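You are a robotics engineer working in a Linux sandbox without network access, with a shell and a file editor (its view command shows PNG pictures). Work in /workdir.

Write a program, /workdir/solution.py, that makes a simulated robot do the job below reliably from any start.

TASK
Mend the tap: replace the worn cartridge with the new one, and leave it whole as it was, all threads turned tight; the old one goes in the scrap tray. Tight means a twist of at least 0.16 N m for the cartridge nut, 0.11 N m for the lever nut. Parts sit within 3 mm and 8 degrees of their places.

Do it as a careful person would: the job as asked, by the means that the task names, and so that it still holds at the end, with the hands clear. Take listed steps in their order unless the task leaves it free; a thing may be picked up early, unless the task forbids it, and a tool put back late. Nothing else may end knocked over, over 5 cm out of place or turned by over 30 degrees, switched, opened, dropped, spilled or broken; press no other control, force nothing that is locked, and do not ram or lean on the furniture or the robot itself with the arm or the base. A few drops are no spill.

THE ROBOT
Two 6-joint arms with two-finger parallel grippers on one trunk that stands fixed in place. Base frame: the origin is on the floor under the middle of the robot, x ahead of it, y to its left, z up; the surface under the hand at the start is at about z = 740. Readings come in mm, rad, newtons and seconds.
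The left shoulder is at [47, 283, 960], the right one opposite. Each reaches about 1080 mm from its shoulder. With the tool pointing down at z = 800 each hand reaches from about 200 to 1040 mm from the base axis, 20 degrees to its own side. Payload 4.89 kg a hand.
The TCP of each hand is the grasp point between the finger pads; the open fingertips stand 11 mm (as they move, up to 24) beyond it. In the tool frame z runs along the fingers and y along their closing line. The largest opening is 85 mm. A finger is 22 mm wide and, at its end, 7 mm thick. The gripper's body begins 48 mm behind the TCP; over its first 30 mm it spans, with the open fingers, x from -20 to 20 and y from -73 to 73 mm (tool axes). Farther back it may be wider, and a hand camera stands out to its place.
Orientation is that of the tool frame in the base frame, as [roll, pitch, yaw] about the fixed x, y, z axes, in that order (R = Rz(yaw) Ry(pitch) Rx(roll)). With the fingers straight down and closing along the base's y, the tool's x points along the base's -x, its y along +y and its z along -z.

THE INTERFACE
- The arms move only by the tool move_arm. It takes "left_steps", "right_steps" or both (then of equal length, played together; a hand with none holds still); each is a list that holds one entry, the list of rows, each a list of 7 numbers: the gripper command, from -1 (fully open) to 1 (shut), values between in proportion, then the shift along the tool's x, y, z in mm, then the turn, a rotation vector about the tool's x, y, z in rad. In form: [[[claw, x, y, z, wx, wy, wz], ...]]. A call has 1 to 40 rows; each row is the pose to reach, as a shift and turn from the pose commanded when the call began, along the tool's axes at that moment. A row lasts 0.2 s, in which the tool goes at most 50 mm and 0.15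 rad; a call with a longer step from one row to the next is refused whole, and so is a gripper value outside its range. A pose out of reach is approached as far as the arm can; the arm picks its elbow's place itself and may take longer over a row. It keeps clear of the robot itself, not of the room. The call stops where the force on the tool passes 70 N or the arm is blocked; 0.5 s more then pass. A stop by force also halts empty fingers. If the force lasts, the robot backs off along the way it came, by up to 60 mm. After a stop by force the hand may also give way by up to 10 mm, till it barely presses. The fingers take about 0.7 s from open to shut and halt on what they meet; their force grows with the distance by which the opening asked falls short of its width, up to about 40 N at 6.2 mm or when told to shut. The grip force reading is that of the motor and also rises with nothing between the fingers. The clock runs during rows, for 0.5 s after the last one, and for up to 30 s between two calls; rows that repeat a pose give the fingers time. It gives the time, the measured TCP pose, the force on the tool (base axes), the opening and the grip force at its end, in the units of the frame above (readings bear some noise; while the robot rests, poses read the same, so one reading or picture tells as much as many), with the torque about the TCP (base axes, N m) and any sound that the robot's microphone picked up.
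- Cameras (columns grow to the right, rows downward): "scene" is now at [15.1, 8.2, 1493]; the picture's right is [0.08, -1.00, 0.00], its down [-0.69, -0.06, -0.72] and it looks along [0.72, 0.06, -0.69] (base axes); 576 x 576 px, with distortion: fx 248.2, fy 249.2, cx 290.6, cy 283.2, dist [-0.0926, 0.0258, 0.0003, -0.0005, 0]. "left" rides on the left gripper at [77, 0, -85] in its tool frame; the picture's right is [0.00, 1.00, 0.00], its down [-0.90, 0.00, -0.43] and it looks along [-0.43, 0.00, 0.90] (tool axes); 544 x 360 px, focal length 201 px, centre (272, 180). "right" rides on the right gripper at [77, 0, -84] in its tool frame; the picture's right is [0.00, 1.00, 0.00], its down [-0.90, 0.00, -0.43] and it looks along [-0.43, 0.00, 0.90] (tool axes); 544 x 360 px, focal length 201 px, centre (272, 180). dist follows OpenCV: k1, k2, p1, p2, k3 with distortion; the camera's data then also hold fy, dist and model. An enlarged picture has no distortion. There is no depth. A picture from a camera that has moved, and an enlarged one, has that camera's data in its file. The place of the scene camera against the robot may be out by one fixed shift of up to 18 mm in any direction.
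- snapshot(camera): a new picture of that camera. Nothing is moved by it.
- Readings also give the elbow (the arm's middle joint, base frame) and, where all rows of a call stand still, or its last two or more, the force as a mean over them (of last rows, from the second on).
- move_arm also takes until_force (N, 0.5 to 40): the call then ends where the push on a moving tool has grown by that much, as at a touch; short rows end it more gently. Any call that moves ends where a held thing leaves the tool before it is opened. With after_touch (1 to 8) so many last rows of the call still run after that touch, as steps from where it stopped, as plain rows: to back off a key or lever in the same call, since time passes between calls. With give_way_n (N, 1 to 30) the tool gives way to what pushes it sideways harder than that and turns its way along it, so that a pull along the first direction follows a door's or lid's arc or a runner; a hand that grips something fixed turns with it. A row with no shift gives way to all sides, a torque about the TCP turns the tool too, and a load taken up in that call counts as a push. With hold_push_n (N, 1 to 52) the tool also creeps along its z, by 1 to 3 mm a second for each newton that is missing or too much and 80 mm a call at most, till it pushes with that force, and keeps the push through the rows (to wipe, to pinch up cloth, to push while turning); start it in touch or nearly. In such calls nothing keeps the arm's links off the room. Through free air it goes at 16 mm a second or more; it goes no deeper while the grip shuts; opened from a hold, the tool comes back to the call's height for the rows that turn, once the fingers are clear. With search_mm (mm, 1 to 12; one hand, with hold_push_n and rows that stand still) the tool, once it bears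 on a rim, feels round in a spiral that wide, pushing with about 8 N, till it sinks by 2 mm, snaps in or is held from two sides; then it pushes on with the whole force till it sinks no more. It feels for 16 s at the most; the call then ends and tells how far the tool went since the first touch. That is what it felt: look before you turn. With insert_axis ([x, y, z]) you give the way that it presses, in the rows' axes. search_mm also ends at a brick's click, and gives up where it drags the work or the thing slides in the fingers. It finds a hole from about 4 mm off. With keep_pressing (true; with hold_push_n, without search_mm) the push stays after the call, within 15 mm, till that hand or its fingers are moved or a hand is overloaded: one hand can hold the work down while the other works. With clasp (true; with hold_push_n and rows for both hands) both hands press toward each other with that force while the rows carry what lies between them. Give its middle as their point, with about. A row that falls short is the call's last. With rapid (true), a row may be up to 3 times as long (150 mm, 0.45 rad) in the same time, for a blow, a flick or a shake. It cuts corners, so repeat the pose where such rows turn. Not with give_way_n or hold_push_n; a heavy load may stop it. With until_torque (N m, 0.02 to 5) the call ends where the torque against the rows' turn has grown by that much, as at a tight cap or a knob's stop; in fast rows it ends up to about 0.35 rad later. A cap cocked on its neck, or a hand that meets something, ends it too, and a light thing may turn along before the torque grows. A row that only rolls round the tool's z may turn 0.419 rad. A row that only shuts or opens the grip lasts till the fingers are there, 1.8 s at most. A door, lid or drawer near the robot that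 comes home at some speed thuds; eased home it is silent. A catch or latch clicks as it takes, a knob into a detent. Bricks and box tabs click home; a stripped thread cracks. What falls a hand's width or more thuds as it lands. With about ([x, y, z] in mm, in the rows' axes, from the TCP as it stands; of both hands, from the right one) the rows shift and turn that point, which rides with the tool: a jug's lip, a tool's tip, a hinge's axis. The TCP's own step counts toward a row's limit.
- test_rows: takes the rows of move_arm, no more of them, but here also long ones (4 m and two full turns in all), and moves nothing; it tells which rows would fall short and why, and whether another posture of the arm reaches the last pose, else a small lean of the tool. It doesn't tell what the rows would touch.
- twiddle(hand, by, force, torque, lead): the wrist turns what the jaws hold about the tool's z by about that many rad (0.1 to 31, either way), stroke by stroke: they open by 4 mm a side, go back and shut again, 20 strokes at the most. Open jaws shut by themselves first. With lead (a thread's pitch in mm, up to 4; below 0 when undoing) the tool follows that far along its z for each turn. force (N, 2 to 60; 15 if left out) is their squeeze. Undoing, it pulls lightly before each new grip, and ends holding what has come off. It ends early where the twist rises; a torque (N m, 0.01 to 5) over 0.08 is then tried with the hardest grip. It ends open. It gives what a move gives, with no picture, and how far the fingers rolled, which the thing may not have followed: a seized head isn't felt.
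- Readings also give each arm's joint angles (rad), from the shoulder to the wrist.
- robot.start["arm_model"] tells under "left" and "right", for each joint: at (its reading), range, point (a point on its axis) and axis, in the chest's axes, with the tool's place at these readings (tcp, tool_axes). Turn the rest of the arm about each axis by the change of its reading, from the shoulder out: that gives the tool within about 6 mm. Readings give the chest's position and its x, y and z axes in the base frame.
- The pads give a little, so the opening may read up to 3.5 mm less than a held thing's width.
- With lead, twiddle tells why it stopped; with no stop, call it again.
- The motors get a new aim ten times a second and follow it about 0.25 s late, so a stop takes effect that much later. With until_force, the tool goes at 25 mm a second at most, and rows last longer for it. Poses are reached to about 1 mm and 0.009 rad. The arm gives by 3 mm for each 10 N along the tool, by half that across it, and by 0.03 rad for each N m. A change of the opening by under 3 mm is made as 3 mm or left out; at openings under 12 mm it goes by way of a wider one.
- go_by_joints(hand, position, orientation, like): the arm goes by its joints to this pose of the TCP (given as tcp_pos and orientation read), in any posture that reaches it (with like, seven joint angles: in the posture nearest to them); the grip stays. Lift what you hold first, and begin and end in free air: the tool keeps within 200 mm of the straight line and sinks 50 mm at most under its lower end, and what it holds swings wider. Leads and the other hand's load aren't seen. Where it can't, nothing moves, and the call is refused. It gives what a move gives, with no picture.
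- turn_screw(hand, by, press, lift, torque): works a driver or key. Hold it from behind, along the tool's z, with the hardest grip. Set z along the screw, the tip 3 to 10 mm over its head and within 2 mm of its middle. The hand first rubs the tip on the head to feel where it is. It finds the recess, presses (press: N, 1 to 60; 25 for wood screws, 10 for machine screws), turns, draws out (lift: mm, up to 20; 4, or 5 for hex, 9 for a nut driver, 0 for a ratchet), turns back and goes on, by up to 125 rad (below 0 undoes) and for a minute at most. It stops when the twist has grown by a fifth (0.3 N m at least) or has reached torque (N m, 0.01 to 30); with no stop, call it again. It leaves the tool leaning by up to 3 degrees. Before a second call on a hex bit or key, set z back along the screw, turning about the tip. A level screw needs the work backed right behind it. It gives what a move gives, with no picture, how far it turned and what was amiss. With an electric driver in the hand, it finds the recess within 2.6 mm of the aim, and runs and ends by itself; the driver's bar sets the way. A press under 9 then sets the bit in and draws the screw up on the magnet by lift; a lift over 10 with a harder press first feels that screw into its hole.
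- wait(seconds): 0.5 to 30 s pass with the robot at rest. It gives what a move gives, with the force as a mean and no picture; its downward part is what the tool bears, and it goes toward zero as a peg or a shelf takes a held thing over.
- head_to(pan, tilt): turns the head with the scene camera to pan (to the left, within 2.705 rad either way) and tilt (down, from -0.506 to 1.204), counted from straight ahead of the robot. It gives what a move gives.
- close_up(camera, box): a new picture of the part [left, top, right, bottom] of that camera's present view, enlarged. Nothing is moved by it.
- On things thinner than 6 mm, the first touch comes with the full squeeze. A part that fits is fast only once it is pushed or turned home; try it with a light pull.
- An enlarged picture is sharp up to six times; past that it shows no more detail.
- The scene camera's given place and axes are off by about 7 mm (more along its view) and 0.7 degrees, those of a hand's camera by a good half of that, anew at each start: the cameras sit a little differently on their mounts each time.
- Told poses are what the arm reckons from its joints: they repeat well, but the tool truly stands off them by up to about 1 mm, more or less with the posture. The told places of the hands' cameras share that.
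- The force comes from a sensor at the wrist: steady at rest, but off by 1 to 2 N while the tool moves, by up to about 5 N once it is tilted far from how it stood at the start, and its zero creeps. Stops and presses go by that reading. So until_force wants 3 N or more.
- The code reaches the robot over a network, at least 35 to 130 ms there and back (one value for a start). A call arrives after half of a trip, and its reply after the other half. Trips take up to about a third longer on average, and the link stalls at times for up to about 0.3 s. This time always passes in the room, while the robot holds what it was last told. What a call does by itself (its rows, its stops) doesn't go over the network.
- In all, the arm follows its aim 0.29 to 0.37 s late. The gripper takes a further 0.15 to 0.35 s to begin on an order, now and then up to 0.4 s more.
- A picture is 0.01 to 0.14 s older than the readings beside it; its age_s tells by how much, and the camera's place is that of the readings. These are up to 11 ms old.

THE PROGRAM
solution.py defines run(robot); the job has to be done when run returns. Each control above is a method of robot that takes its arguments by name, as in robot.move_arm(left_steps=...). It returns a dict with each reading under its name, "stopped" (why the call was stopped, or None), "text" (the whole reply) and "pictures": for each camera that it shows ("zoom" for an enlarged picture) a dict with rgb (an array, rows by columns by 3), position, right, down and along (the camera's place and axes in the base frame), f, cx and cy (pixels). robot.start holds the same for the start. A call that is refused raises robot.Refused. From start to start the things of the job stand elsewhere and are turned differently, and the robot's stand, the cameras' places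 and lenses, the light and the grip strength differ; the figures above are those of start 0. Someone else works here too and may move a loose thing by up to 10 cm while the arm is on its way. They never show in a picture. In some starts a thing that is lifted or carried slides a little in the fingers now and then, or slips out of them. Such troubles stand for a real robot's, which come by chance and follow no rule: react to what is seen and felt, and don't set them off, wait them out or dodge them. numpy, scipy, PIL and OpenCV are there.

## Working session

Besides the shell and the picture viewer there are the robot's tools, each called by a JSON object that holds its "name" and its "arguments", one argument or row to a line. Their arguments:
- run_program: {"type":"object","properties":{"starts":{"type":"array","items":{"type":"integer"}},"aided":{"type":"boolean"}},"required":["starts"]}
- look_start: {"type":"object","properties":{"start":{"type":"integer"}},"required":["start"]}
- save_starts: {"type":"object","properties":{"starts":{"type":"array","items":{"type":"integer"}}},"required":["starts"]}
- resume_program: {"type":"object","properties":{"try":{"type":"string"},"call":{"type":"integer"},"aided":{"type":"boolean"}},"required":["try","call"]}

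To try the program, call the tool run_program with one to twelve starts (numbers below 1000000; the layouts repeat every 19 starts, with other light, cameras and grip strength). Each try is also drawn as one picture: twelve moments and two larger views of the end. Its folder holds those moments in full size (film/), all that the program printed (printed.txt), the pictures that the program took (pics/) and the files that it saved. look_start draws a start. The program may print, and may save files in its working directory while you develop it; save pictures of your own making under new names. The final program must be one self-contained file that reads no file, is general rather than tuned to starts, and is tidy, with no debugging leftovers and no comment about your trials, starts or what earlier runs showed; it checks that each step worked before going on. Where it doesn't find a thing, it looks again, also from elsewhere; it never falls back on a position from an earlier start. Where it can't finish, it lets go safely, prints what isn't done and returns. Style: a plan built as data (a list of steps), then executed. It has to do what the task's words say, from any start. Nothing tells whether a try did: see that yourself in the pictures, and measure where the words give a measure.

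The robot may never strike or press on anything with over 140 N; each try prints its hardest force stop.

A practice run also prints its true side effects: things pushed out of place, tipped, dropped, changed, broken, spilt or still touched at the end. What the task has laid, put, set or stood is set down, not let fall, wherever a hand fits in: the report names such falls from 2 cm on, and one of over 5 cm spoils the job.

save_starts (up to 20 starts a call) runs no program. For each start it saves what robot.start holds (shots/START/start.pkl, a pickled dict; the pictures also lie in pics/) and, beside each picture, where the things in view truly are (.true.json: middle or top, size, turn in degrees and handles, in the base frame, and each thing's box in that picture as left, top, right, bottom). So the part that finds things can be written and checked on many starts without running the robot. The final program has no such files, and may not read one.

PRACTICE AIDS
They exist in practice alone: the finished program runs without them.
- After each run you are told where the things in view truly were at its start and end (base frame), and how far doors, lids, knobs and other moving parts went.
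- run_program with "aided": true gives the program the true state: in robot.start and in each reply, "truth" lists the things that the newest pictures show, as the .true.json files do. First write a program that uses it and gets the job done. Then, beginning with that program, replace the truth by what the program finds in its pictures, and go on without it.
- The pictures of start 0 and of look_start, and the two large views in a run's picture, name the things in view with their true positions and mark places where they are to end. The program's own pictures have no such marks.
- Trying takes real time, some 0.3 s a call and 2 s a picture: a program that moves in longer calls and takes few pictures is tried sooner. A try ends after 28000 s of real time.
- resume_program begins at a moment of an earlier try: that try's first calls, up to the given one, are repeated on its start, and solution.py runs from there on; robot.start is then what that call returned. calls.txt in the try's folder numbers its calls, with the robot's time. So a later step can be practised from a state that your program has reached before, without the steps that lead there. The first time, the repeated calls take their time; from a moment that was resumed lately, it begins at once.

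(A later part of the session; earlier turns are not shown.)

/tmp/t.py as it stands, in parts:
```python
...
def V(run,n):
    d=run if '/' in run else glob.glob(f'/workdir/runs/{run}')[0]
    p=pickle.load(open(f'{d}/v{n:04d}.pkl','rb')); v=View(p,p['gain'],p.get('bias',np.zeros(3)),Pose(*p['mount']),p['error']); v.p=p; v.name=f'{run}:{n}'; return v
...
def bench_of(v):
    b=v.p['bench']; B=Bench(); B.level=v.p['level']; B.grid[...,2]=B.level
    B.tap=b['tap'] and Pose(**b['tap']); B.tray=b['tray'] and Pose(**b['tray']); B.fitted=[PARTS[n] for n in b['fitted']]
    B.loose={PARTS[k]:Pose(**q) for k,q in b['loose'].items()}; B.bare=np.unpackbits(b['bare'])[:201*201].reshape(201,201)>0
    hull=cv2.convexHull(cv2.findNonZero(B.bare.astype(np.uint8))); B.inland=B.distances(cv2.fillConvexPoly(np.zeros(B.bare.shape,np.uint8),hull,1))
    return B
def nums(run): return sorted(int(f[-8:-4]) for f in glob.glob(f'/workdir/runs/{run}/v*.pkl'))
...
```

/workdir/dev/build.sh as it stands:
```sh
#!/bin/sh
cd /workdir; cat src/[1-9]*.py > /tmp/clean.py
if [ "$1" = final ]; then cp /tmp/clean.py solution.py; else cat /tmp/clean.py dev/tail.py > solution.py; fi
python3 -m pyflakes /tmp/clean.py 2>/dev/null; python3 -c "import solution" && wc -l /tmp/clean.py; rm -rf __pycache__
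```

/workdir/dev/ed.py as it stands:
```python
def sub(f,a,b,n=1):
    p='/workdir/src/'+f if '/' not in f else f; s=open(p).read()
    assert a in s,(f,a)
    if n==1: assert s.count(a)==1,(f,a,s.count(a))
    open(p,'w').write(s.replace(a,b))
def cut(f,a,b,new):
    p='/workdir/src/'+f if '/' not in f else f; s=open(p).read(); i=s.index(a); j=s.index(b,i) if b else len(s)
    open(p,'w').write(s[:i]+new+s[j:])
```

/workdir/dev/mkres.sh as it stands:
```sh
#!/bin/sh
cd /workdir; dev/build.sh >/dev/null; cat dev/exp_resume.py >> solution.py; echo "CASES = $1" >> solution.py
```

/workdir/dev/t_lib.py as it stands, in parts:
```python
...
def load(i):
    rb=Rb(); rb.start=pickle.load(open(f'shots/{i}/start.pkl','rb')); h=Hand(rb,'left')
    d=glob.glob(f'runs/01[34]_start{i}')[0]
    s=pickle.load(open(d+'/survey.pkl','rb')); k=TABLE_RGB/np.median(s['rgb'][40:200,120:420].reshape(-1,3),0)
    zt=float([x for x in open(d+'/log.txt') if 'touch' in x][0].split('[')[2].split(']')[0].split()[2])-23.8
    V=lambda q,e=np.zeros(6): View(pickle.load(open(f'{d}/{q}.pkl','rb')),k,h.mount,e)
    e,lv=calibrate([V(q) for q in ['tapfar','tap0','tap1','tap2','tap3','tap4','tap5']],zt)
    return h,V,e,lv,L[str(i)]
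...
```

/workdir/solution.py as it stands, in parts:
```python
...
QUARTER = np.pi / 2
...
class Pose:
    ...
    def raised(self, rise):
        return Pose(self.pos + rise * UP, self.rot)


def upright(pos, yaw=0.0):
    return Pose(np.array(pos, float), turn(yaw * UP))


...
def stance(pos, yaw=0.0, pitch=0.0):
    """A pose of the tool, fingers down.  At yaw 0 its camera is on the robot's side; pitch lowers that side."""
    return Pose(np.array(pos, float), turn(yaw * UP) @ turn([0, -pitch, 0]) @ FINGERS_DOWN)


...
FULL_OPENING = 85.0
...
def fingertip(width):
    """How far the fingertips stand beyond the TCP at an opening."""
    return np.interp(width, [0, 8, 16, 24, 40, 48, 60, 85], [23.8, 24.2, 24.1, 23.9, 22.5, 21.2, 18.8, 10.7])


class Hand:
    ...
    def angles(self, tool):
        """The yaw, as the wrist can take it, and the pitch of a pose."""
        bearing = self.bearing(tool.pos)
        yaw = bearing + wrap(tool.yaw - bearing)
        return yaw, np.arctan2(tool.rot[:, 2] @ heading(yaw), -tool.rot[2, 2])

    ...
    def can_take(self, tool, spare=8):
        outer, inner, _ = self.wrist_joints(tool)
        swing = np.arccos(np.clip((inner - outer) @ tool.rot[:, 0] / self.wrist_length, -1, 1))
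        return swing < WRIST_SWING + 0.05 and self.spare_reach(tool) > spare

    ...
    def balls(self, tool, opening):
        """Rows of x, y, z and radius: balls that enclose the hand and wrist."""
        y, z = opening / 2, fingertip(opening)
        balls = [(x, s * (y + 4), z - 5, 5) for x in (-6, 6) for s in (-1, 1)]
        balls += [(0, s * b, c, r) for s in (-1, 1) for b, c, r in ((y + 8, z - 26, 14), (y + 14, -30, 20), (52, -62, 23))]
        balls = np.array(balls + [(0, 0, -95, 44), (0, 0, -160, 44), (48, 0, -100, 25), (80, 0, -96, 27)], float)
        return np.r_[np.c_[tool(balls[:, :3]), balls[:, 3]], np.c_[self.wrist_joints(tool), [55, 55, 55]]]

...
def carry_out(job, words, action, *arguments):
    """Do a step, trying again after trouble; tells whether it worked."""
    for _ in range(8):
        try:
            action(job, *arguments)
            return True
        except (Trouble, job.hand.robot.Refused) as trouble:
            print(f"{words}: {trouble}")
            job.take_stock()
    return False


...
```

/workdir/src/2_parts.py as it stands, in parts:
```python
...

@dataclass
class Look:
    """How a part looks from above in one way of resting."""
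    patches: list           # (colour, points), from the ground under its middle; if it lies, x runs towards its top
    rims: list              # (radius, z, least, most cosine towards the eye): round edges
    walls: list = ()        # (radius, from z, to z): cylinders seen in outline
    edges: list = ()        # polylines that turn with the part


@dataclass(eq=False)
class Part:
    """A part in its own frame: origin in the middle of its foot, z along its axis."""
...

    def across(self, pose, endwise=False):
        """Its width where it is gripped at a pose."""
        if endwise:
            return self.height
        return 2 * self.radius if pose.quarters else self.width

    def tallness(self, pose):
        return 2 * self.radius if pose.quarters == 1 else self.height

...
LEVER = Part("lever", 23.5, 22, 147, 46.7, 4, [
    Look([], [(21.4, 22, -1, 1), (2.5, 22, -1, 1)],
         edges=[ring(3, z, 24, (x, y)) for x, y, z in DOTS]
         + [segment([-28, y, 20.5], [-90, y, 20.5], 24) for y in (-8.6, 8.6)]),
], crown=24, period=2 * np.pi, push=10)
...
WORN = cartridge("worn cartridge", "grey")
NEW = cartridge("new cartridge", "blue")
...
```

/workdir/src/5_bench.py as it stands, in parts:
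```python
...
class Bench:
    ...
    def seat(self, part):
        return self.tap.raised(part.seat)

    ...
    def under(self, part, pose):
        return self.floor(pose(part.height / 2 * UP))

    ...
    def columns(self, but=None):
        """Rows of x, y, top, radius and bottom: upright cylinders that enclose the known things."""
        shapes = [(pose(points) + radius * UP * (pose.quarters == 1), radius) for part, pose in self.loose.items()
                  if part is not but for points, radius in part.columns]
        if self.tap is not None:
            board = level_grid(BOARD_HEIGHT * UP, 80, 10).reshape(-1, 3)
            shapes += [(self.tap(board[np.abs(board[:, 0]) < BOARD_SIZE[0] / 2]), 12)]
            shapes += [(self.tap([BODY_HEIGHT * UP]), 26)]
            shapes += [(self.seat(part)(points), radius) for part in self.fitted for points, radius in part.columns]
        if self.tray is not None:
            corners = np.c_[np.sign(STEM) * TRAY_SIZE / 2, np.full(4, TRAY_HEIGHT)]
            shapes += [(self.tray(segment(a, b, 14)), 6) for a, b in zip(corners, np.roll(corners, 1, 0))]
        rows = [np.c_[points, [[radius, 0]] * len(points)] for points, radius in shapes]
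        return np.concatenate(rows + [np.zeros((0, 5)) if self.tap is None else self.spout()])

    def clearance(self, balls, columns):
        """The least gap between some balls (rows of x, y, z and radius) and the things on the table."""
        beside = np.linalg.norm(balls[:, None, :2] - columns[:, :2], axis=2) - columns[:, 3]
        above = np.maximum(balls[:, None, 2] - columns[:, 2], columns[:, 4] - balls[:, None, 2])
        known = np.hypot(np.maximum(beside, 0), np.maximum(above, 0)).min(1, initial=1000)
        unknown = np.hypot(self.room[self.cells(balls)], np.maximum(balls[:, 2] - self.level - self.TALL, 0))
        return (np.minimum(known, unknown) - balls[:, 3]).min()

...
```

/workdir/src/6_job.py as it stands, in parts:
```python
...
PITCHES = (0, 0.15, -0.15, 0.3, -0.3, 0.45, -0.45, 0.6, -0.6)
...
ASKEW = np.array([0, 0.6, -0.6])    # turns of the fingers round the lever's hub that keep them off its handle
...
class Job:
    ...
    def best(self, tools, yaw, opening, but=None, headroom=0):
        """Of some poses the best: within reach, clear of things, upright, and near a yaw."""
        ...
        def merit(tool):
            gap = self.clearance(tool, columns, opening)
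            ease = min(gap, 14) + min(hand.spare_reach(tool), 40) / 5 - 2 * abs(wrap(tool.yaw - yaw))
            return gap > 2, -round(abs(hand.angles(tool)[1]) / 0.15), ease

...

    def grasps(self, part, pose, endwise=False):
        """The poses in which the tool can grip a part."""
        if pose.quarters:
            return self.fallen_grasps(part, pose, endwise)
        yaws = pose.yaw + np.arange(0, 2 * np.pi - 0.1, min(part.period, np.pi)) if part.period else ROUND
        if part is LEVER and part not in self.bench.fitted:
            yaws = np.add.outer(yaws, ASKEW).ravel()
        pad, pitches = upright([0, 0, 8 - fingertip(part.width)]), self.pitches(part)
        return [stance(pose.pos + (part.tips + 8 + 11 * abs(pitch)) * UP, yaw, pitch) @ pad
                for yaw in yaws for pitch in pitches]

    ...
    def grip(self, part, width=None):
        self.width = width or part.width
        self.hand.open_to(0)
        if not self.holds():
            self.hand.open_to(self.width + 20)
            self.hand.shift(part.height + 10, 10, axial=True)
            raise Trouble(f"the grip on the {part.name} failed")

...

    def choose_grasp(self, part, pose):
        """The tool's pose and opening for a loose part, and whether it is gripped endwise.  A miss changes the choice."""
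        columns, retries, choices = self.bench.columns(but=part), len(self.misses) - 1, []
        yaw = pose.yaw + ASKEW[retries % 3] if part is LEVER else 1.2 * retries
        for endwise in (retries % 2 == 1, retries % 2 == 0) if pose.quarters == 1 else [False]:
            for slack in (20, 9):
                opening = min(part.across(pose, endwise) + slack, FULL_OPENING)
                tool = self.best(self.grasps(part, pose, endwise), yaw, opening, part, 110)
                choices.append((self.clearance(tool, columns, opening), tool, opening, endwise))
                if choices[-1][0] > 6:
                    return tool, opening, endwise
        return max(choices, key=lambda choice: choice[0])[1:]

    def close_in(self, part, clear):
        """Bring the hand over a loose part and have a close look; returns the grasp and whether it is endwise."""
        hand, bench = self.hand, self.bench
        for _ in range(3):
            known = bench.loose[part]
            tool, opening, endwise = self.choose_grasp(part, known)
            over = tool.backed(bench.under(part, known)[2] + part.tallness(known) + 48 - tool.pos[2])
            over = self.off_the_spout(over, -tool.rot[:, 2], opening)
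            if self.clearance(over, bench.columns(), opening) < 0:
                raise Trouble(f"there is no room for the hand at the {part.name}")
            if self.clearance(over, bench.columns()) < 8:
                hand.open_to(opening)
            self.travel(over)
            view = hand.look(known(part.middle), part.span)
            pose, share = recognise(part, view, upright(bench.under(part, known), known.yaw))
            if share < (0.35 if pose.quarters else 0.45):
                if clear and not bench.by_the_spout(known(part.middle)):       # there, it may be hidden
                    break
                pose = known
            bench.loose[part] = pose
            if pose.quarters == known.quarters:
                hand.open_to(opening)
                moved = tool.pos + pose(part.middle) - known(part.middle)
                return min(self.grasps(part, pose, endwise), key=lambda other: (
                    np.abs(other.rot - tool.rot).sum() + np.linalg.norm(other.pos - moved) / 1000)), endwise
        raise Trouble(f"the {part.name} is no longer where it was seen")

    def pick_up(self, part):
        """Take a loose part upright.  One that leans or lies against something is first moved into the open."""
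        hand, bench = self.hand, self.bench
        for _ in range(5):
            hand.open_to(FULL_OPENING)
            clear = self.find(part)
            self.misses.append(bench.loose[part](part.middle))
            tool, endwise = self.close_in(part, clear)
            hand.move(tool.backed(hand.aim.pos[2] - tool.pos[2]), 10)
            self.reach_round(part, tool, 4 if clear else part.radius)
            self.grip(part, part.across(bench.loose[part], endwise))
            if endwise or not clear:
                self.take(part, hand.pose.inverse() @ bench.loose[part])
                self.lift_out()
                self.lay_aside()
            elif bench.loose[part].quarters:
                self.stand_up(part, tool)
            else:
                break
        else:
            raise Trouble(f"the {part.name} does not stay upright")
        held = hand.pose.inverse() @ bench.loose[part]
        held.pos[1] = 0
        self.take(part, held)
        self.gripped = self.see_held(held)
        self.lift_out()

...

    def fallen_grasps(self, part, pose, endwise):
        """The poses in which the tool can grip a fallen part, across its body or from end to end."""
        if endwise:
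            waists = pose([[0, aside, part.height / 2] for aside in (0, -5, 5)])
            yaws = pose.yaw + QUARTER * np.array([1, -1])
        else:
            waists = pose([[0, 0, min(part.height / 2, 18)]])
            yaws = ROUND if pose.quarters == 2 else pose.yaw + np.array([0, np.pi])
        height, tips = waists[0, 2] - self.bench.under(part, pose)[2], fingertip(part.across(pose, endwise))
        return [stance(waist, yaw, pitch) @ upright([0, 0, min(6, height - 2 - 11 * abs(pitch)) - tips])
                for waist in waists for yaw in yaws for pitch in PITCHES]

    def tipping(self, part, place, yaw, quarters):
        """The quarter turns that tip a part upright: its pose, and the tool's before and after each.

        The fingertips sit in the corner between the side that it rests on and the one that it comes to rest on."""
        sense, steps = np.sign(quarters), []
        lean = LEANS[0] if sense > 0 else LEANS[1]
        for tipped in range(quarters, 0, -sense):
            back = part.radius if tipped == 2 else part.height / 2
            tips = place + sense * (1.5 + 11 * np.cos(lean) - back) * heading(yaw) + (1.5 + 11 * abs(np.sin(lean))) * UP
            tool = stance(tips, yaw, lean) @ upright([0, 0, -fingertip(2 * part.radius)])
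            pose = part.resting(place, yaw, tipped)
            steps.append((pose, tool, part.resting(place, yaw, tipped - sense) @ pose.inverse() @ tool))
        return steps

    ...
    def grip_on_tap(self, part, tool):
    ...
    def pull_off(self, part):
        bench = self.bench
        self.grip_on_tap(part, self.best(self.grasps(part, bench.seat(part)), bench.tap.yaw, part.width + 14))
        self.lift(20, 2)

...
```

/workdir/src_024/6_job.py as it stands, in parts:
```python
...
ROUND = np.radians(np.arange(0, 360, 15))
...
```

```bash
cd /workdir/dev; python3 - <<'EOF'
from ed import *
cut('2_parts.py','    def across(self','    def tallness','''    def handholds(self, pose):
        """Where it can be gripped at a pose.  Any but the first serves only to move it into the open."""
        if not pose.quarters:
            return [Handhold(self.tips, self.width)]
        holds = [Handhold(min(self.height / 2, 18), 2 * self.radius)]
        if pose.quarters == 1:
            holds += [Handhold(self.height / 2, self.height, endwise=True)]
            holds += [Handhold(self.tips + 8, self.width)] if self.width < self.radius else []
        return holds

''')
sub('2_parts.py','''@dataclass(eq=False)
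class Part:''','''@dataclass
class Handhold:
    """A place on a part's axis, and the width between the fingers there."""
    z: float
    width: float
    endwise: bool = False


@dataclass(eq=False)
class Part:''')
sub('5_bench.py','''            shapes += [(self.seat(part)(points), radius) for part in self.fitted for points, radius in part.columns]
''','''            shapes += [(self.seat(part)(points), radius) for part in self.fitted
                       if part is not but for points, radius in part.columns]
''')
sub('6_job.py','return gap > 2, -round(','return min(gap, 2), -round(')
sub('6_job.py','''        self.grip_on_tap(part, self.best(self.grasps(part, bench.seat(part)), bench.tap.yaw, part.width + 14))
''','''        self.grip_on_tap(part, self.best(self.grasps(part, bench.seat(part)), bench.tap.yaw, part.width + 14, part))
''')
sub('6_job.py','def grasps(self, part, pose, endwise=False):','def grasps(self, part, pose, hold=None):')
sub('6_job.py','return self.fallen_grasps(part, pose, endwise)','return self.fallen_grasps(part, pose, hold)')
cut('6_job.py','    def choose_grasp','    def close_in','''    def choose_grasp(self, part, pose):
        """The tool's pose, its opening and the handhold for a loose part.  A miss changes the choice."""
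        columns, retries, choices = self.bench.columns(but=part), len(self.misses) - 1, []
        yaw = pose.yaw + ASKEW[retries % 3] if part is LEVER else 1.2 * retries
        holds = part.handholds(pose)
        for hold in np.roll(holds, -retries):
            for slack in (20, 9):
                opening = min(hold.width + slack, FULL_OPENING)
                tool = self.best(self.grasps(part, pose, hold), yaw, opening, part, 110)
                choices.append((self.clearance(tool, columns, opening), tool, opening, hold))
                if choices[-1][0] > 6:
                    return tool, opening, hold
        return max(choices, key=lambda choice: choice[0])[1:]

''')
sub('6_job.py','returns the grasp and whether it is endwise.','returns the grasp and its handhold.')
sub('6_job.py','tool, opening, endwise = self.choose_grasp','tool, opening, hold = self.choose_grasp')
sub('6_job.py','self.grasps(part, pose, endwise), key','self.grasps(part, pose, hold), key')
sub('6_job.py','/ 1000)), endwise','/ 1000)), hold')
sub('6_job.py','tool, endwise = self.close_in(part, clear)','tool, hold = self.close_in(part, clear)')
sub('6_job.py','''            self.grip(part, part.across(bench.loose[part], endwise))
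            if endwise or not clear:
''','''            self.grip(part, hold.width)
            if hold != part.handholds(bench.loose[part])[0] or not clear:
''')
cut('6_job.py','    def fallen_grasps','    def tipping','''    def fallen_grasps(self, part, pose, hold):
        """The poses in which the tool can grip a fallen part by a handhold."""
        waists = pose([[0, aside, hold.z] for aside in ((0, -5, 5) if hold.endwise else [0])])
        yaws = ROUND if pose.quarters == 2 else pose.yaw + QUARTER * hold.endwise + np.array([0, np.pi])
        height, tips = waists[0, 2] - self.bench.under(part, pose)[2], fingertip(hold.width)
        return [stance(waist, yaw, pitch) @ upright([0, 0, min(6, height - 2 - 11 * abs(pitch)) - tips])
                for waist in waists for yaw in yaws for pitch in PITCHES]

''')
EOF
cd ..; dev/build.sh final; cp dev/solution_035.py solution.py; dev/x.sh <<'EOF'
class R: start=pickle.load(open('/workdir/shots/0/start.pkl','rb'))
for r,n,part in (('044_start144',141,WORN),('045_start146',35,LEVER),('039_start132',36,NEW),('040_start105',32,NEW),('041_start109',8,NEW)):
    n=min(nums(r),key=lambda k:abs(k-n))
    J=Job(R); v=V(r,n); J.bench=bench_of(v); pose=J.bench.loose[part]; cols=J.bench.columns(but=part); print(r,n,pose.pos,np.degrees(pose.yaw).round(),J.bench.tap.pos)
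    J.misses=[0]; t,op,h=J.choose_grasp(part,pose); print('  ',t.pos,np.degrees(J.hand.angles(t)),op,h,J.clearance(t,cols,op))
    if part is LEVER:
        op=56; L=[]
        for t in J.grasps(part,pose):
            b=J.hand.balls(t,op); g=[J.bench.clearance(b[k:k+1],cols) for k in range(len(b))]
            L.append((round(J.clearance(t,cols,op),1),np.degrees(t.yaw).round(),round(J.hand.angles(t)[1],2),J.hand.can_take(t.raised(110)),int(np.argmin(g))))
        print([tuple(map(float,x)) for x in sorted(L,reverse=True)[:6]])
EOF
```

```text
1571 /tmp/clean.py
044_start144 141 [709.2  186.28 751.5 ] -97.0 [799.66 149.79 739.  ]
   [701.66 123.62 768.29] [83.14 25.78] 17 Handhold(z=55, width=8, endwise=False) 2.67525202948746
045_start146 35 [728.88 247.7  740.1 ] -169.0 [849.91 199.73 740.1 ]
   [734.2  253.08 769.77] [-134.68   34.38] 55.7 Handhold(z=4, width=46.7, endwise=False) 1.0895264065963985
[(1.0, 45.0, -0.6, 1.0, 5.0), (1.0, -135.0, 0.6, 1.0, 8.0), (-2.7, 157.0, -0.6, 1.0, 8.0), (-2.7, -23.0, 0.6, 1.0, 5.0), (-5.4, 45.0, -0.45, 1.0, 6.0), (-5.4, -135.0, 0.45, 1.0, 9.0)]
039_start132 36 [614.02  44.25 752.7 ] 162.0 [699.95  99.61 740.2 ]
   [575.99  50.22 760.23] [71.9   8.59] 85.0 Handhold(z=38.0, width=76, endwise=True) 2.2795378404478406
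040_start105 32 [714.68 -15.77 752.6 ] -87.0 [850.83 150.52 740.1 ]
   [721.86 -53.42 760.22] [3.3 0. ] 85.0 Handhold(z=38.0, width=76, endwise=True) 15.856396002492541
041_start109 8 [592.57 -29.56 752.8 ] -72.0 [650.44 100.44 740.3 ]
   [610.2  -63.77 760.33] [18.1  -8.59] 85.0 Handhold(z=38.0, width=76, endwise=True) 2.746382966023301
```

```bash
cd /workdir; R=/workdir/runs; dev/mkres.sh "[('$R/042_start142/v0256.pkl',7,9),('$R/042_start144/v0422.pkl',8,9),('$R/042_start146/v0809.pkl',12,14),('$R/042_start147/v0293.pkl',9,10),('$R/042_start149/v0371.pkl',8,10),('$R/034_start108/v0268.pkl',8,9)]"; sed -i 's/    for _ in range(8):/    for _ in range(3):/' solution.py
```

```text
(no output)
```

{"name": "resume_program", "arguments": {
  "try": "042_start144",
  "call": 422,
  "aided": true
}}

```text
start 144: the program ran to its end; ended at 821 s after 184 calls; force stops 0; side effects: mx worn was dropped, not set down; picture: runs/048_start144/film.png
truly, at the start (base frame, mm): new cartridge middle [912.0, 0.0, 778.0], turned -59.0 degrees; mixer lever middle [764.0, 150.0, 898.0], turned -90.0 degrees; dome cover middle [800.0, 150.0, 870.0], turned -90.0 degrees; lever nut middle [800.0, 150.0, 916.0], turned -90.0 degrees; scrap top [810.0, -130.0, 744.0], turned -90.0 degrees
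truly, at the end (base frame, mm): new cartridge middle [912.0, 0.0, 778.0], turned -59.0 degrees; mixer lever middle [656.0, 294.0, 751.0], turned -44.0 degrees; cartridge nut middle [732.0, 430.0, 748.0], turned 89.0 degrees; dome cover middle [671.0, -10.0, 754.0], turned -89.0 degrees; lever nut middle [790.0, 341.0, 747.0], turned 35.0 degrees; worn cartridge middle [705.0, 152.0, 753.0], turned 173.0 degrees; scrap top [810.0, -130.0, 744.0], turned -90.0 degrees; scrap tray middle [810.0, -130.0, 754.0], turned -90.0 degrees
put the worn cartridge in the scrap tray: the grip on the worn cartridge failed
put the worn cartridge in the scrap tray: the grip on the worn cartridge failed
put the worn cartridge in the scrap tray: the grip on the worn cartridge failed
put the worn cartridge in the scrap tray False
```

{"name": "resume_program", "arguments": {
  "try": "042_start146",
  "call": 809,
  "aided": true
}}

```text
start 146: the program ran to its end; ended at 1612 s after 539 calls; force stops 0; side effects: none; picture: runs/049_start146/film.png
truly, at the start (base frame, mm): new cartridge middle [957.0, 122.0, 778.0], turned -23.0 degrees; mixer lever middle [814.0, 200.0, 898.0], turned -90.0 degrees; dome cover middle [850.0, 200.0, 870.0], turned -90.0 degrees; lever nut middle [850.0, 200.0, 916.0], turned -90.0 degrees; scrap top [700.0, 109.0, 744.0], turned 35.0 degrees
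truly, at the end (base frame, mm): new cartridge middle [851.0, 200.0, 880.0], turned -1.0 degrees; mixer lever middle [815.0, 201.0, 898.0], turned -91.0 degrees; dome cover middle [850.0, 200.0, 870.0], turned -41.0 degrees; lever nut middle [850.0, 200.0, 916.0], turned -148.0 degrees; worn cartridge middle [700.0, 109.0, 782.0], turned 165.0 degrees; scrap top [700.0, 109.0, 744.0], turned 35.0 degrees; scrap tray middle [700.0, 109.0, 754.0], turned 35.0 degrees
put on the lever: the lever is no longer where it was seen
put on the lever: the lever is no longer where it was seen
put on the lever: the lever is no longer where it was seen
put on the lever False
screw the lever nut tight: the lever is no longer where it was seen
screw the lever nut tight True
```

{"name": "resume_program", "arguments": {
  "try": "034_start108",
  "call": 268,
  "aided": true
}}

```text
start 108: the program ran to its end; ended at 1110 s after 695 calls; force stops 0; side effects: mx worn was dropped, not set down; picture: runs/050_start108/film.png
truly, at the start (base frame, mm): new cartridge middle [957.0, 122.0, 778.0], turned -23.0 degrees; mixer lever middle [814.0, 200.0, 898.0], turned -90.0 degrees; dome cover middle [850.0, 200.0, 870.0], turned -90.0 degrees; lever nut middle [850.0, 200.0, 916.0], turned -90.0 degrees; scrap top [700.0, 109.0, 744.0], turned 35.0 degrees; scrap tray middle [700.0, 109.0, 754.0], turned 35.0 degrees
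truly, at the end (base frame, mm): new cartridge middle [957.0, 122.0, 778.0], turned -23.0 degrees; mixer lever middle [675.0, 350.0, 751.0], turned -90.0 degrees; cartridge nut middle [610.0, 241.0, 748.0], turned 65.0 degrees; dome cover middle [761.0, 470.0, 754.0], turned -91.0 degrees; lever nut middle [831.0, 390.0, 747.0], turned -74.0 degrees; worn cartridge middle [796.0, 173.0, 796.0], turned -55.0 degrees; scrap top [700.0, 109.0, 744.0], turned 35.0 degrees; scrap tray middle [700.0, 109.0, 754.0], turned 35.0 degrees
put the worn cartridge in the scrap tray: the fingers did not get round the worn cartridge
put the worn cartridge in the scrap tray: the grip on the worn cartridge failed
put the worn cartridge in the scrap tray: the fingers did not get round the worn cartridge
put the worn cartridge in the scrap tray False
```

```bash
cd /workdir; ls; wc -l src/*; cat dev/build.sh; tail -40 runs/048_start144/log.txt | cut -c1-220
```

```text
dev
log.txt
pics
runs
shots
solution.py
src
src_021
src_024
src_027
src_035
start0
   94 src/1_head.py
  130 src/2_parts.py
  321 src/3_vision.py
  180 src/4_hand.py
  112 src/5_bench.py
  734 src/6_job.py
 1571 total
#!/bin/sh
cd /workdir; cat src/[1-9]*.py > /tmp/clean.py
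if [ "$1" = final ]; then cp /tmp/clean.py solution.py; else cat /tmp/clean.py dev/tail.py > solution.py; fi
python3 -m pyflakes /tmp/clean.py 2>/dev/null; python3 -c "import solution" && wc -l /tmp/clean.py; rm -rf __pycache__
[ 167  795.5]  ! TROUBLE scrap the grip on the worn cartridge failed
[ 167  795.5] > take_stock 
[ 167  795.5] > scrap  worn cartridge
[ 167  795.5]  > find  worn cartridge
[ 167  795.5]   > look_over  [704.79 149.83 739.  ]
[ 167  795.5]    > travel  P([655.85  65.07 941.6 ] y60.0 t25.8)
[ 168  797.7]     . 6 [  0.34 -47.63  39.22 -73.17   0.21   0.15   0.36]  -> [655.0, 65.1, 941.6] F [1.1, 0.2, -0.1] T 0.05 w 28.0 q 1.546  
[ 169  798.8]     . 2 [ 0.34 -0.18 -0.38  0.09 -0.    0.    0.  ]  -> [656.0, 65.1, 941.4] F [0.8, -0.3, -0.1] T 0.05 w 28.0 q 1.536  
[ 171  798.8]   < recognise worn cartridge V171 P([708.04 149.83 739.  ] y-105.0 t0.0) = [P([708.86 188.6  751.5 ] y-96.9 t90.0),0.66] TRUE@799 c[705.0, 152.0, 753.0] z[734.0, 771.0] y173.0 tilt89
[ 171  798.8]  < find = True TRUE@799 c[705.0, 152.0, 753.0] z[734.0, 771.0] y173.0 tilt89
[ 171  798.8]  > take_off  worn cartridge
[ 171  798.8]   > pick_up  worn cartridge
[ 172  802.0]    . 2 [-1.  0.  0.  0.  0.  0.  0.]  -> [656.0, 65.1, 941.4] F [0.6, -0.2, 0.0] T 0.04 w 85.2 q 1.536  
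[ 172  802.0]    > find  worn cartridge
[ 172  802.0]     > look_over  [704.31 150.87 739.  ]
[ 172  802.0]      > travel  P([655.38  66.11 941.6 ] y60.0 t25.8)
[ 173  803.4]       . 2 [-1.   -0.6   0.99  0.18 -0.    0.   -0.  ]  -> [655.1, 66.0, 941.5] F [0.7, -0.3, 0.0] T 0.04 w 85.2 q 1.534  
[ 175  803.4]     < recognise worn cartridge V175 P([707.56 150.87 739.  ] y-105.0 t0.0) = [P([708.43 188.2  751.5 ] y-95.6 t90.0),0.65] TRUE@803 c[705.0, 152.0, 753.0] z[734.0, 771.0] y173.0 tilt89
[ 175  803.4]    < find = True TRUE@803 c[705.0, 152.0, 753.0] z[734.0, 771.0] y173.0 tilt89
[ 175  803.4]    > close_in  worn cartridge True
[ 175  803.4]     > choose_grasp  worn cartridge P([708.43 188.2  751.5 ] y-95.6 t90.0)
[ 175  803.4]     < choose_grasp = [P([701.93 122.06 768.25] y84.4 t34.4),17,Handhold(z=55, width=8, endwise=False)] TRUE@803 c[705.0, 152.0, 753.0] z[734.0, 771.0] y173.0 tilt89
[ 175  803.4]     > travel  P([699.01  92.27 812.  ] y84.4 t34.4)
[ 176  806.6]      . 6 [ -1.    16.28 -24.8  136.04  -0.21  -0.15  -0.37]  -> [699.5, 92.0, 811.5] F [0.9, -0.4, 0.9] T 0.07 w 85.2 q 2.011  
[ 177  807.8]      . 2 [-1.   -0.23  0.26 -0.14  0.   -0.    0.  ]  -> [699.4, 92.0, 811.7] F [0.6, -0.2, 1.0] T 0.04 w 85.2 q 2.011  
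[ 178  807.8]     < recognise worn cartridge V178 P([704.72 150.38 739.  ] y-95.6 t0.0) = [P([708.86 188.38 751.5 ] y-96.1 t90.0),0.51] TRUE@808 c[705.0, 152.0, 753.0] z[734.0, 771.0] y173.0 tilt89
[ 179  810.5]     . 2 [0.6 0.  0.  0.  0.  0.  0. ]  -> [699.2, 92.1, 811.9] F [0.9, -0.7, 0.9] T 0.07 w 17.2 q 2.007  
[ 179  810.5]    < close_in = [P([701.85 122.29 768.25] y83.9 t34.4),Handhold(z=55, width=8, endwise=False)] TRUE@808 c[705.0, 152.0, 753.0] z[734.0, 771.0] y173.0 tilt89
[ 180  811.7]    . 2 [ 0.6  -0.37  0.55  0.25  0.01 -0.    0.01]  -> [697.7, 92.1, 811.9] F [0.8, -0.5, 0.8] T 0.05 w 17.2 q 1.998  
[ 180  811.7]    > reach_round  worn cartridge P([701.85 122.29 768.25] y83.9 t34.4) 4
[ 181  814.9]     . 12 [ 0.6   0.    0.   52.83  0.    0.    0.  ] {'until_force': 6} -> [701.3, 122.2, 768.4] F [0.7, -0.6, 1.0] T 0.06 w 17.2 q 1.957  
[ 181  814.9]    > grip  worn cartridge 8
[ 182  816.5]     . 2 [1. 0. 0. 0. 0. 0. 0.]  -> [701.3, 122.1, 768.5] F [0.3, -0.5, 1.2] T 0.04 w 11.2 q 1.957  
[ 183  818.1]     . 2 [0.34 0.   0.   0.   0.   0.   0.  ]  -> [701.3, 122.1, 768.5] F [0.7, -0.5, 0.8] T 0.06 w 27.5 q 1.957  
[ 184  820.9]     . 10 [   0.34   -0.     -0.   -104.17    0.      0.      0.  ]  -> [695.0, 64.2, 854.7] F [0.7, -0.4, 0.6] T 0.04 w 28.0 q 2.035  
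[ 184  820.9]     ! TROUBLE grip the grip on the worn cartridge failed
[ 184  820.9]    ! TROUBLE pick_up the grip on the worn cartridge failed
[ 184  820.9]   ! TROUBLE take_off the grip on the worn cartridge failed
[ 184  820.9]  ! TROUBLE scrap the grip on the worn cartridge failed
[ 184  820.9] > take_stock 
```

```bash
cd /workdir; cat src/1_head.py src/2_*.py
```

```text
"""Change the cartridge of a mixer tap.

One hand does the work.  It finds the tap, calibrates its own camera on it, strips
it, swaps the cartridge and builds it up again.  Lengths are in mm, angles in rad.
"""
from dataclasses import dataclass

import cv2
import numpy as np
from scipy.optimize import least_squares
from scipy.spatial.transform import Rotation

UP = np.array([0.0, 0.0, 1.0])
QUARTER = np.pi / 2
ROUND = np.radians(np.arange(0, 360, 15))
FINGERS_DOWN = np.diag([-1.0, 1.0, -1.0])


class Trouble(Exception):
    """A step did not work out; it may be tried again."""


# ---------------------------------------------------------------- geometry

def turn(vector):
    return Rotation.from_rotvec(vector).as_matrix()


def turn_vector(matrix):
    return Rotation.from_matrix(matrix).as_rotvec()


def wrap(angle, period=2 * np.pi):
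    return (angle + period / 2) % period - period / 2


def heading(angle):
    return np.array([np.cos(angle), np.sin(angle), 0.0])


def ring(radius, z, count=16, centre=(0, 0)):
    a = np.arange(count) * 2 * np.pi / count
    return np.c_[centre[0] + radius * np.cos(a), centre[1] + radius * np.sin(a), np.full(count, z)]


def segment(start, end, count=8):
    return np.linspace(start, end, count).astype(float)


@dataclass
class Pose:
    pos: np.ndarray
    rot: np.ndarray

    def __call__(self, points):
        return np.asarray(points) @ self.rot.T + self.pos

    def __matmul__(self, other):
        return Pose(self(other.pos), self.rot @ other.rot)

    def inverse(self):
        return Pose(-self.pos @ self.rot, self.rot.T)

    @property
    def yaw(self):
        return np.arctan2(-self.rot[0, 1], self.rot[1, 1])

    @property
    def quarters(self):
        """By how many quarter turns its z axis is tipped from the vertical."""
        return round(np.arccos(np.clip(self.rot[2, 2], -1, 1)) / QUARTER)

    def raised(self, rise):
        return Pose(self.pos + rise * UP, self.rot)

    def backed(self, rise):
        """This pose, moved along its own z till it is so much higher."""
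        return Pose(self.pos + rise * self.rot[:, 2] / self.rot[2, 2], self.rot)


def upright(pos, yaw=0.0):
    return Pose(np.array(pos, float), turn(yaw * UP))


def within(points, pose, size):
    """Whether points lie over an oblong."""
    return (np.abs(pose.inverse()(points)[..., :2]) < np.array(size) / 2).all(-1)


def stance(pos, yaw=0.0, pitch=0.0):
    """A pose of the tool, fingers down.  At yaw 0 its camera is on the robot's side; pitch lowers that side."""
    return Pose(np.array(pos, float), turn(yaw * UP) @ turn([0, -pitch, 0]) @ FINGERS_DOWN)


# ---------------------------------------------------------------- the parts

@dataclass
class Look:
    """How a part looks from above in one way of resting."""
    patches: list           # (colour, points), from the ground under its middle; if it lies, x runs towards its top
    rims: list              # (radius, z, least, most cosine towards the eye): round edges
    walls: list = ()        # (radius, from z, to z): cylinders seen in outline
    edges: list = ()        # polylines that turn with the part


@dataclass
class Handhold:
    """A place on a part's axis, and the width between the fingers there."""
    z: float
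    width: float
    endwise: bool = False


@dataclass(eq=False)
class Part:
    """A part in its own frame: origin in the middle of its foot, z along its axis."""
    name: str
    radius: float
    height: float
    seat: float             # height of its foot over the table when it is fitted
    width: float            # across the place where it is gripped
    tips: float             # height of the fingertips over its foot when it is gripped
    looks: list             # upright, on its side, upside down
    crown: float = 0.0      # the opening at which the fingertips stand on its top
    period: float = 0.0     # turn after which it looks the same; 0 if it is round
    entry: float = 0.0      # how far above its seat a light push leaves it
    push: float = 0.0       # force with which it is pressed home
    lead: float = 0.0       # pitch of its thread
    twist: float = 0.0      # torque to which it is tightened

    @property
    def middle(self):
        return np.array([-30 if self is LEVER else 0, 0, self.height / 2])

    @property
    def span(self):
        """Half the size of a picture that shows it whole."""
        return 80 if self is LEVER else max(self.radius, self.height / 2) + 14

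    @property
    def columns(self):
        """Cylinders along its z that enclose it: (points on their axes, radius)."""
        return [(segment([0, 0, 0], self.height * UP, 5), self.radius)] + ([(HANDLE, 11)] if self is LEVER else [])

    def handholds(self, pose):
        """Where it can be gripped at a pose.  Any but the first serves only to move it into the open."""
        if not pose.quarters:
            return [Handhold(self.tips, self.width)]
        holds = [Handhold(min(self.height / 2, 18), 2 * self.radius)]
        if pose.quarters == 1:
            holds += [Handhold(self.height / 2, self.height, endwise=True)]
            holds += [Handhold(self.tips + 8, self.width)] if self.width < self.radius else []
        return holds

    def tallness(self, pose):
        return 2 * self.radius if pose.quarters == 1 else self.height

    def resting(self, place, yaw=0.0, quarters=0):
        """Its pose with its middle over a place, tipped by some quarter turns."""
        rot = turn([0, quarters * QUARTER, 0])
        height = self.radius if quarters % 2 else self.height / 2
        return upright(place, yaw) @ Pose(height * UP - rot @ UP * self.height / 2, rot)


DOTS = np.array([[-34.0, 4.0, 21.2], [-34.0, -4.0, 21.2]])     # the lever's red and blue dot
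HANDLE = segment([-30, 0, 21], [-88, 0, 21], 5)
STEM = [[4, 4], [-4, 4], [-4, -4], [4, -4]]


def oblong(length, width, z):
    """Points round a level oblong."""
    corners = np.c_[np.sign(STEM) * [length / 2, width / 2], np.full(4, z)]
    return np.concatenate([segment(a, b, 5)[1:] for a, b in zip(corners, np.roll(corners, 1, 0))])


def cartridge(name, body):
    return Part(name, 12.5, 76, 102, 8, 47, [
        Look([(body, ring(11, 30)), ("brass", segment([0, 0, 50], [0, 0, 70])), ("other", ring(7, 44)),
              ("ground", ring(30, 0))],
             [(12.4, 29.7, -0.2, 1), (9, 44.2, -0.4, 1), (9, 30, 0.3, 1), (12.5, 6.5, 0.4, 1)], [(12.5, 5, 29)]),
        Look([(body, ring(6, 16, 8, (-18, 0))), ("brass", segment([11, 0, 13], [33, 0, 13])),
              ("other", segment([-34, 0, 13], [2, 0, 13])), ("ground", oblong(86, 34, 13))],
             [(12.4, 29.7, 0.2, 1), (9, 44.2, 0.2, 1)], [(12.5, 3, 29), (9, 33, 43), (2.4, 65, 75)]),
    ], period=QUARTER, entry=26, push=40)


LEVER_NUT = Part("lever nut", 12, 15, 169, 23.7, 2, [
    Look([("black", np.r_[ring(4, 15, 8), ring(9, 15)]), ("ground", np.r_[ring(22, 0), ring(27, 0)])],
         [(11.3, 15, -1, -0.1), (2.4, 15, -1, 1), (11.5, 3, 0.4, 1)], [(11.7, 4, 14)]),
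    Look([("black", oblong(10, 19, 12)), ("ground", oblong(24, 32, 12))],
         [(11.4, 15, 0.1, 1), (11.4, 3, 0.1, 1), (9, 0, 0.1, 1)], [(11.7, 4, 14)]),
    Look([("black", np.r_[ring(4, 15, 8), ring(9, 15)]), ("ground", ring(22, 0))],
         [(11.3, 3, -1, -0.1), (2.4, 0, -1, 1), (11.5, 15, 0.4, 1)], [(11.7, 4, 14)]),
], entry=3.5, lead=0.8, twist=0.27)
LEVER = Part("lever", 23.5, 22, 147, 46.7, 4, [
    Look([], [(21.4, 22, -1, 1), (2.5, 22, -1, 1)],
         edges=[ring(3, z, 24, (x, y)) for x, y, z in DOTS]
         + [segment([-28, y, 20.5], [-90, y, 20.5], 24) for y in (-8.6, 8.6)]),
], crown=24, period=2 * np.pi, push=10)
DOME = Part("dome cover", 24.5, 28, 116, 48.9, 7, [
    Look([("dark", ring(5, 28)), ("other", np.r_[ring(13, 28), ring(17, 28)]), ("light", ring(14, 28)),
          ("ground", ring(36, 0))], [(10.1, 28, -1, 1)]),
    Look([("steel", oblong(16, 26, 40)), ("ground", oblong(46, 60, 25))],
         [(24.5, 0, 0.1, 1)], [(24.5, 1, 20)]),
    Look([("steel", ring(19, 26)), ("ground", ring(32, 20))],
         [(24.5, 0, -1, 1), (22, 0, -1, 1), (10.1, 28, -1, -0.2)]),
], crown=24, entry=3, push=47)
CARTRIDGE_NUT = Part("cartridge nut", 21, 16, 121, 41.3, 2, [
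    Look([("brass", np.r_[ring(12, 16), ring(18, 16)]), ("plain", ring(5, 16)), ("ground", ring(32, 0))],
         [(20.2, 16, -1, 1), (9.5, 16, -1, 1)]),
    Look([("brass", oblong(11, 34, 25)), ("ground", oblong(36, 52, 21))],
         [(20.4, 16, 0.1, 1), (20.4, 0, 0.1, 1)], [(20.8, 1, 15)]),
    Look([("brass", np.r_[ring(13, 10), ring(18, 16)]), ("plain", ring(5, 2)), ("ground", ring(32, 0))],
         [(20.2, 0, -1, 1), (17.5, 0, -1, 1), (9.5, 16, -1, -0.2)]),
], crown=24, entry=5, lead=1.5, twist=0.32)
WORN = cartridge("worn cartridge", "grey")
NEW = cartridge("new cartridge", "blue")

BOARD_SIZE, BOARD_HEIGHT = (140, 180), 16
TRAY_SIZE, TRAY_FLOOR, TRAY_HEIGHT = (94, 124), 4, 28
BODY_HEIGHT = 131
SPOUT_LENGTH, SPOUT_HEIGHT, SPOUT_UNDERSIDE = 135, 95, 64
```

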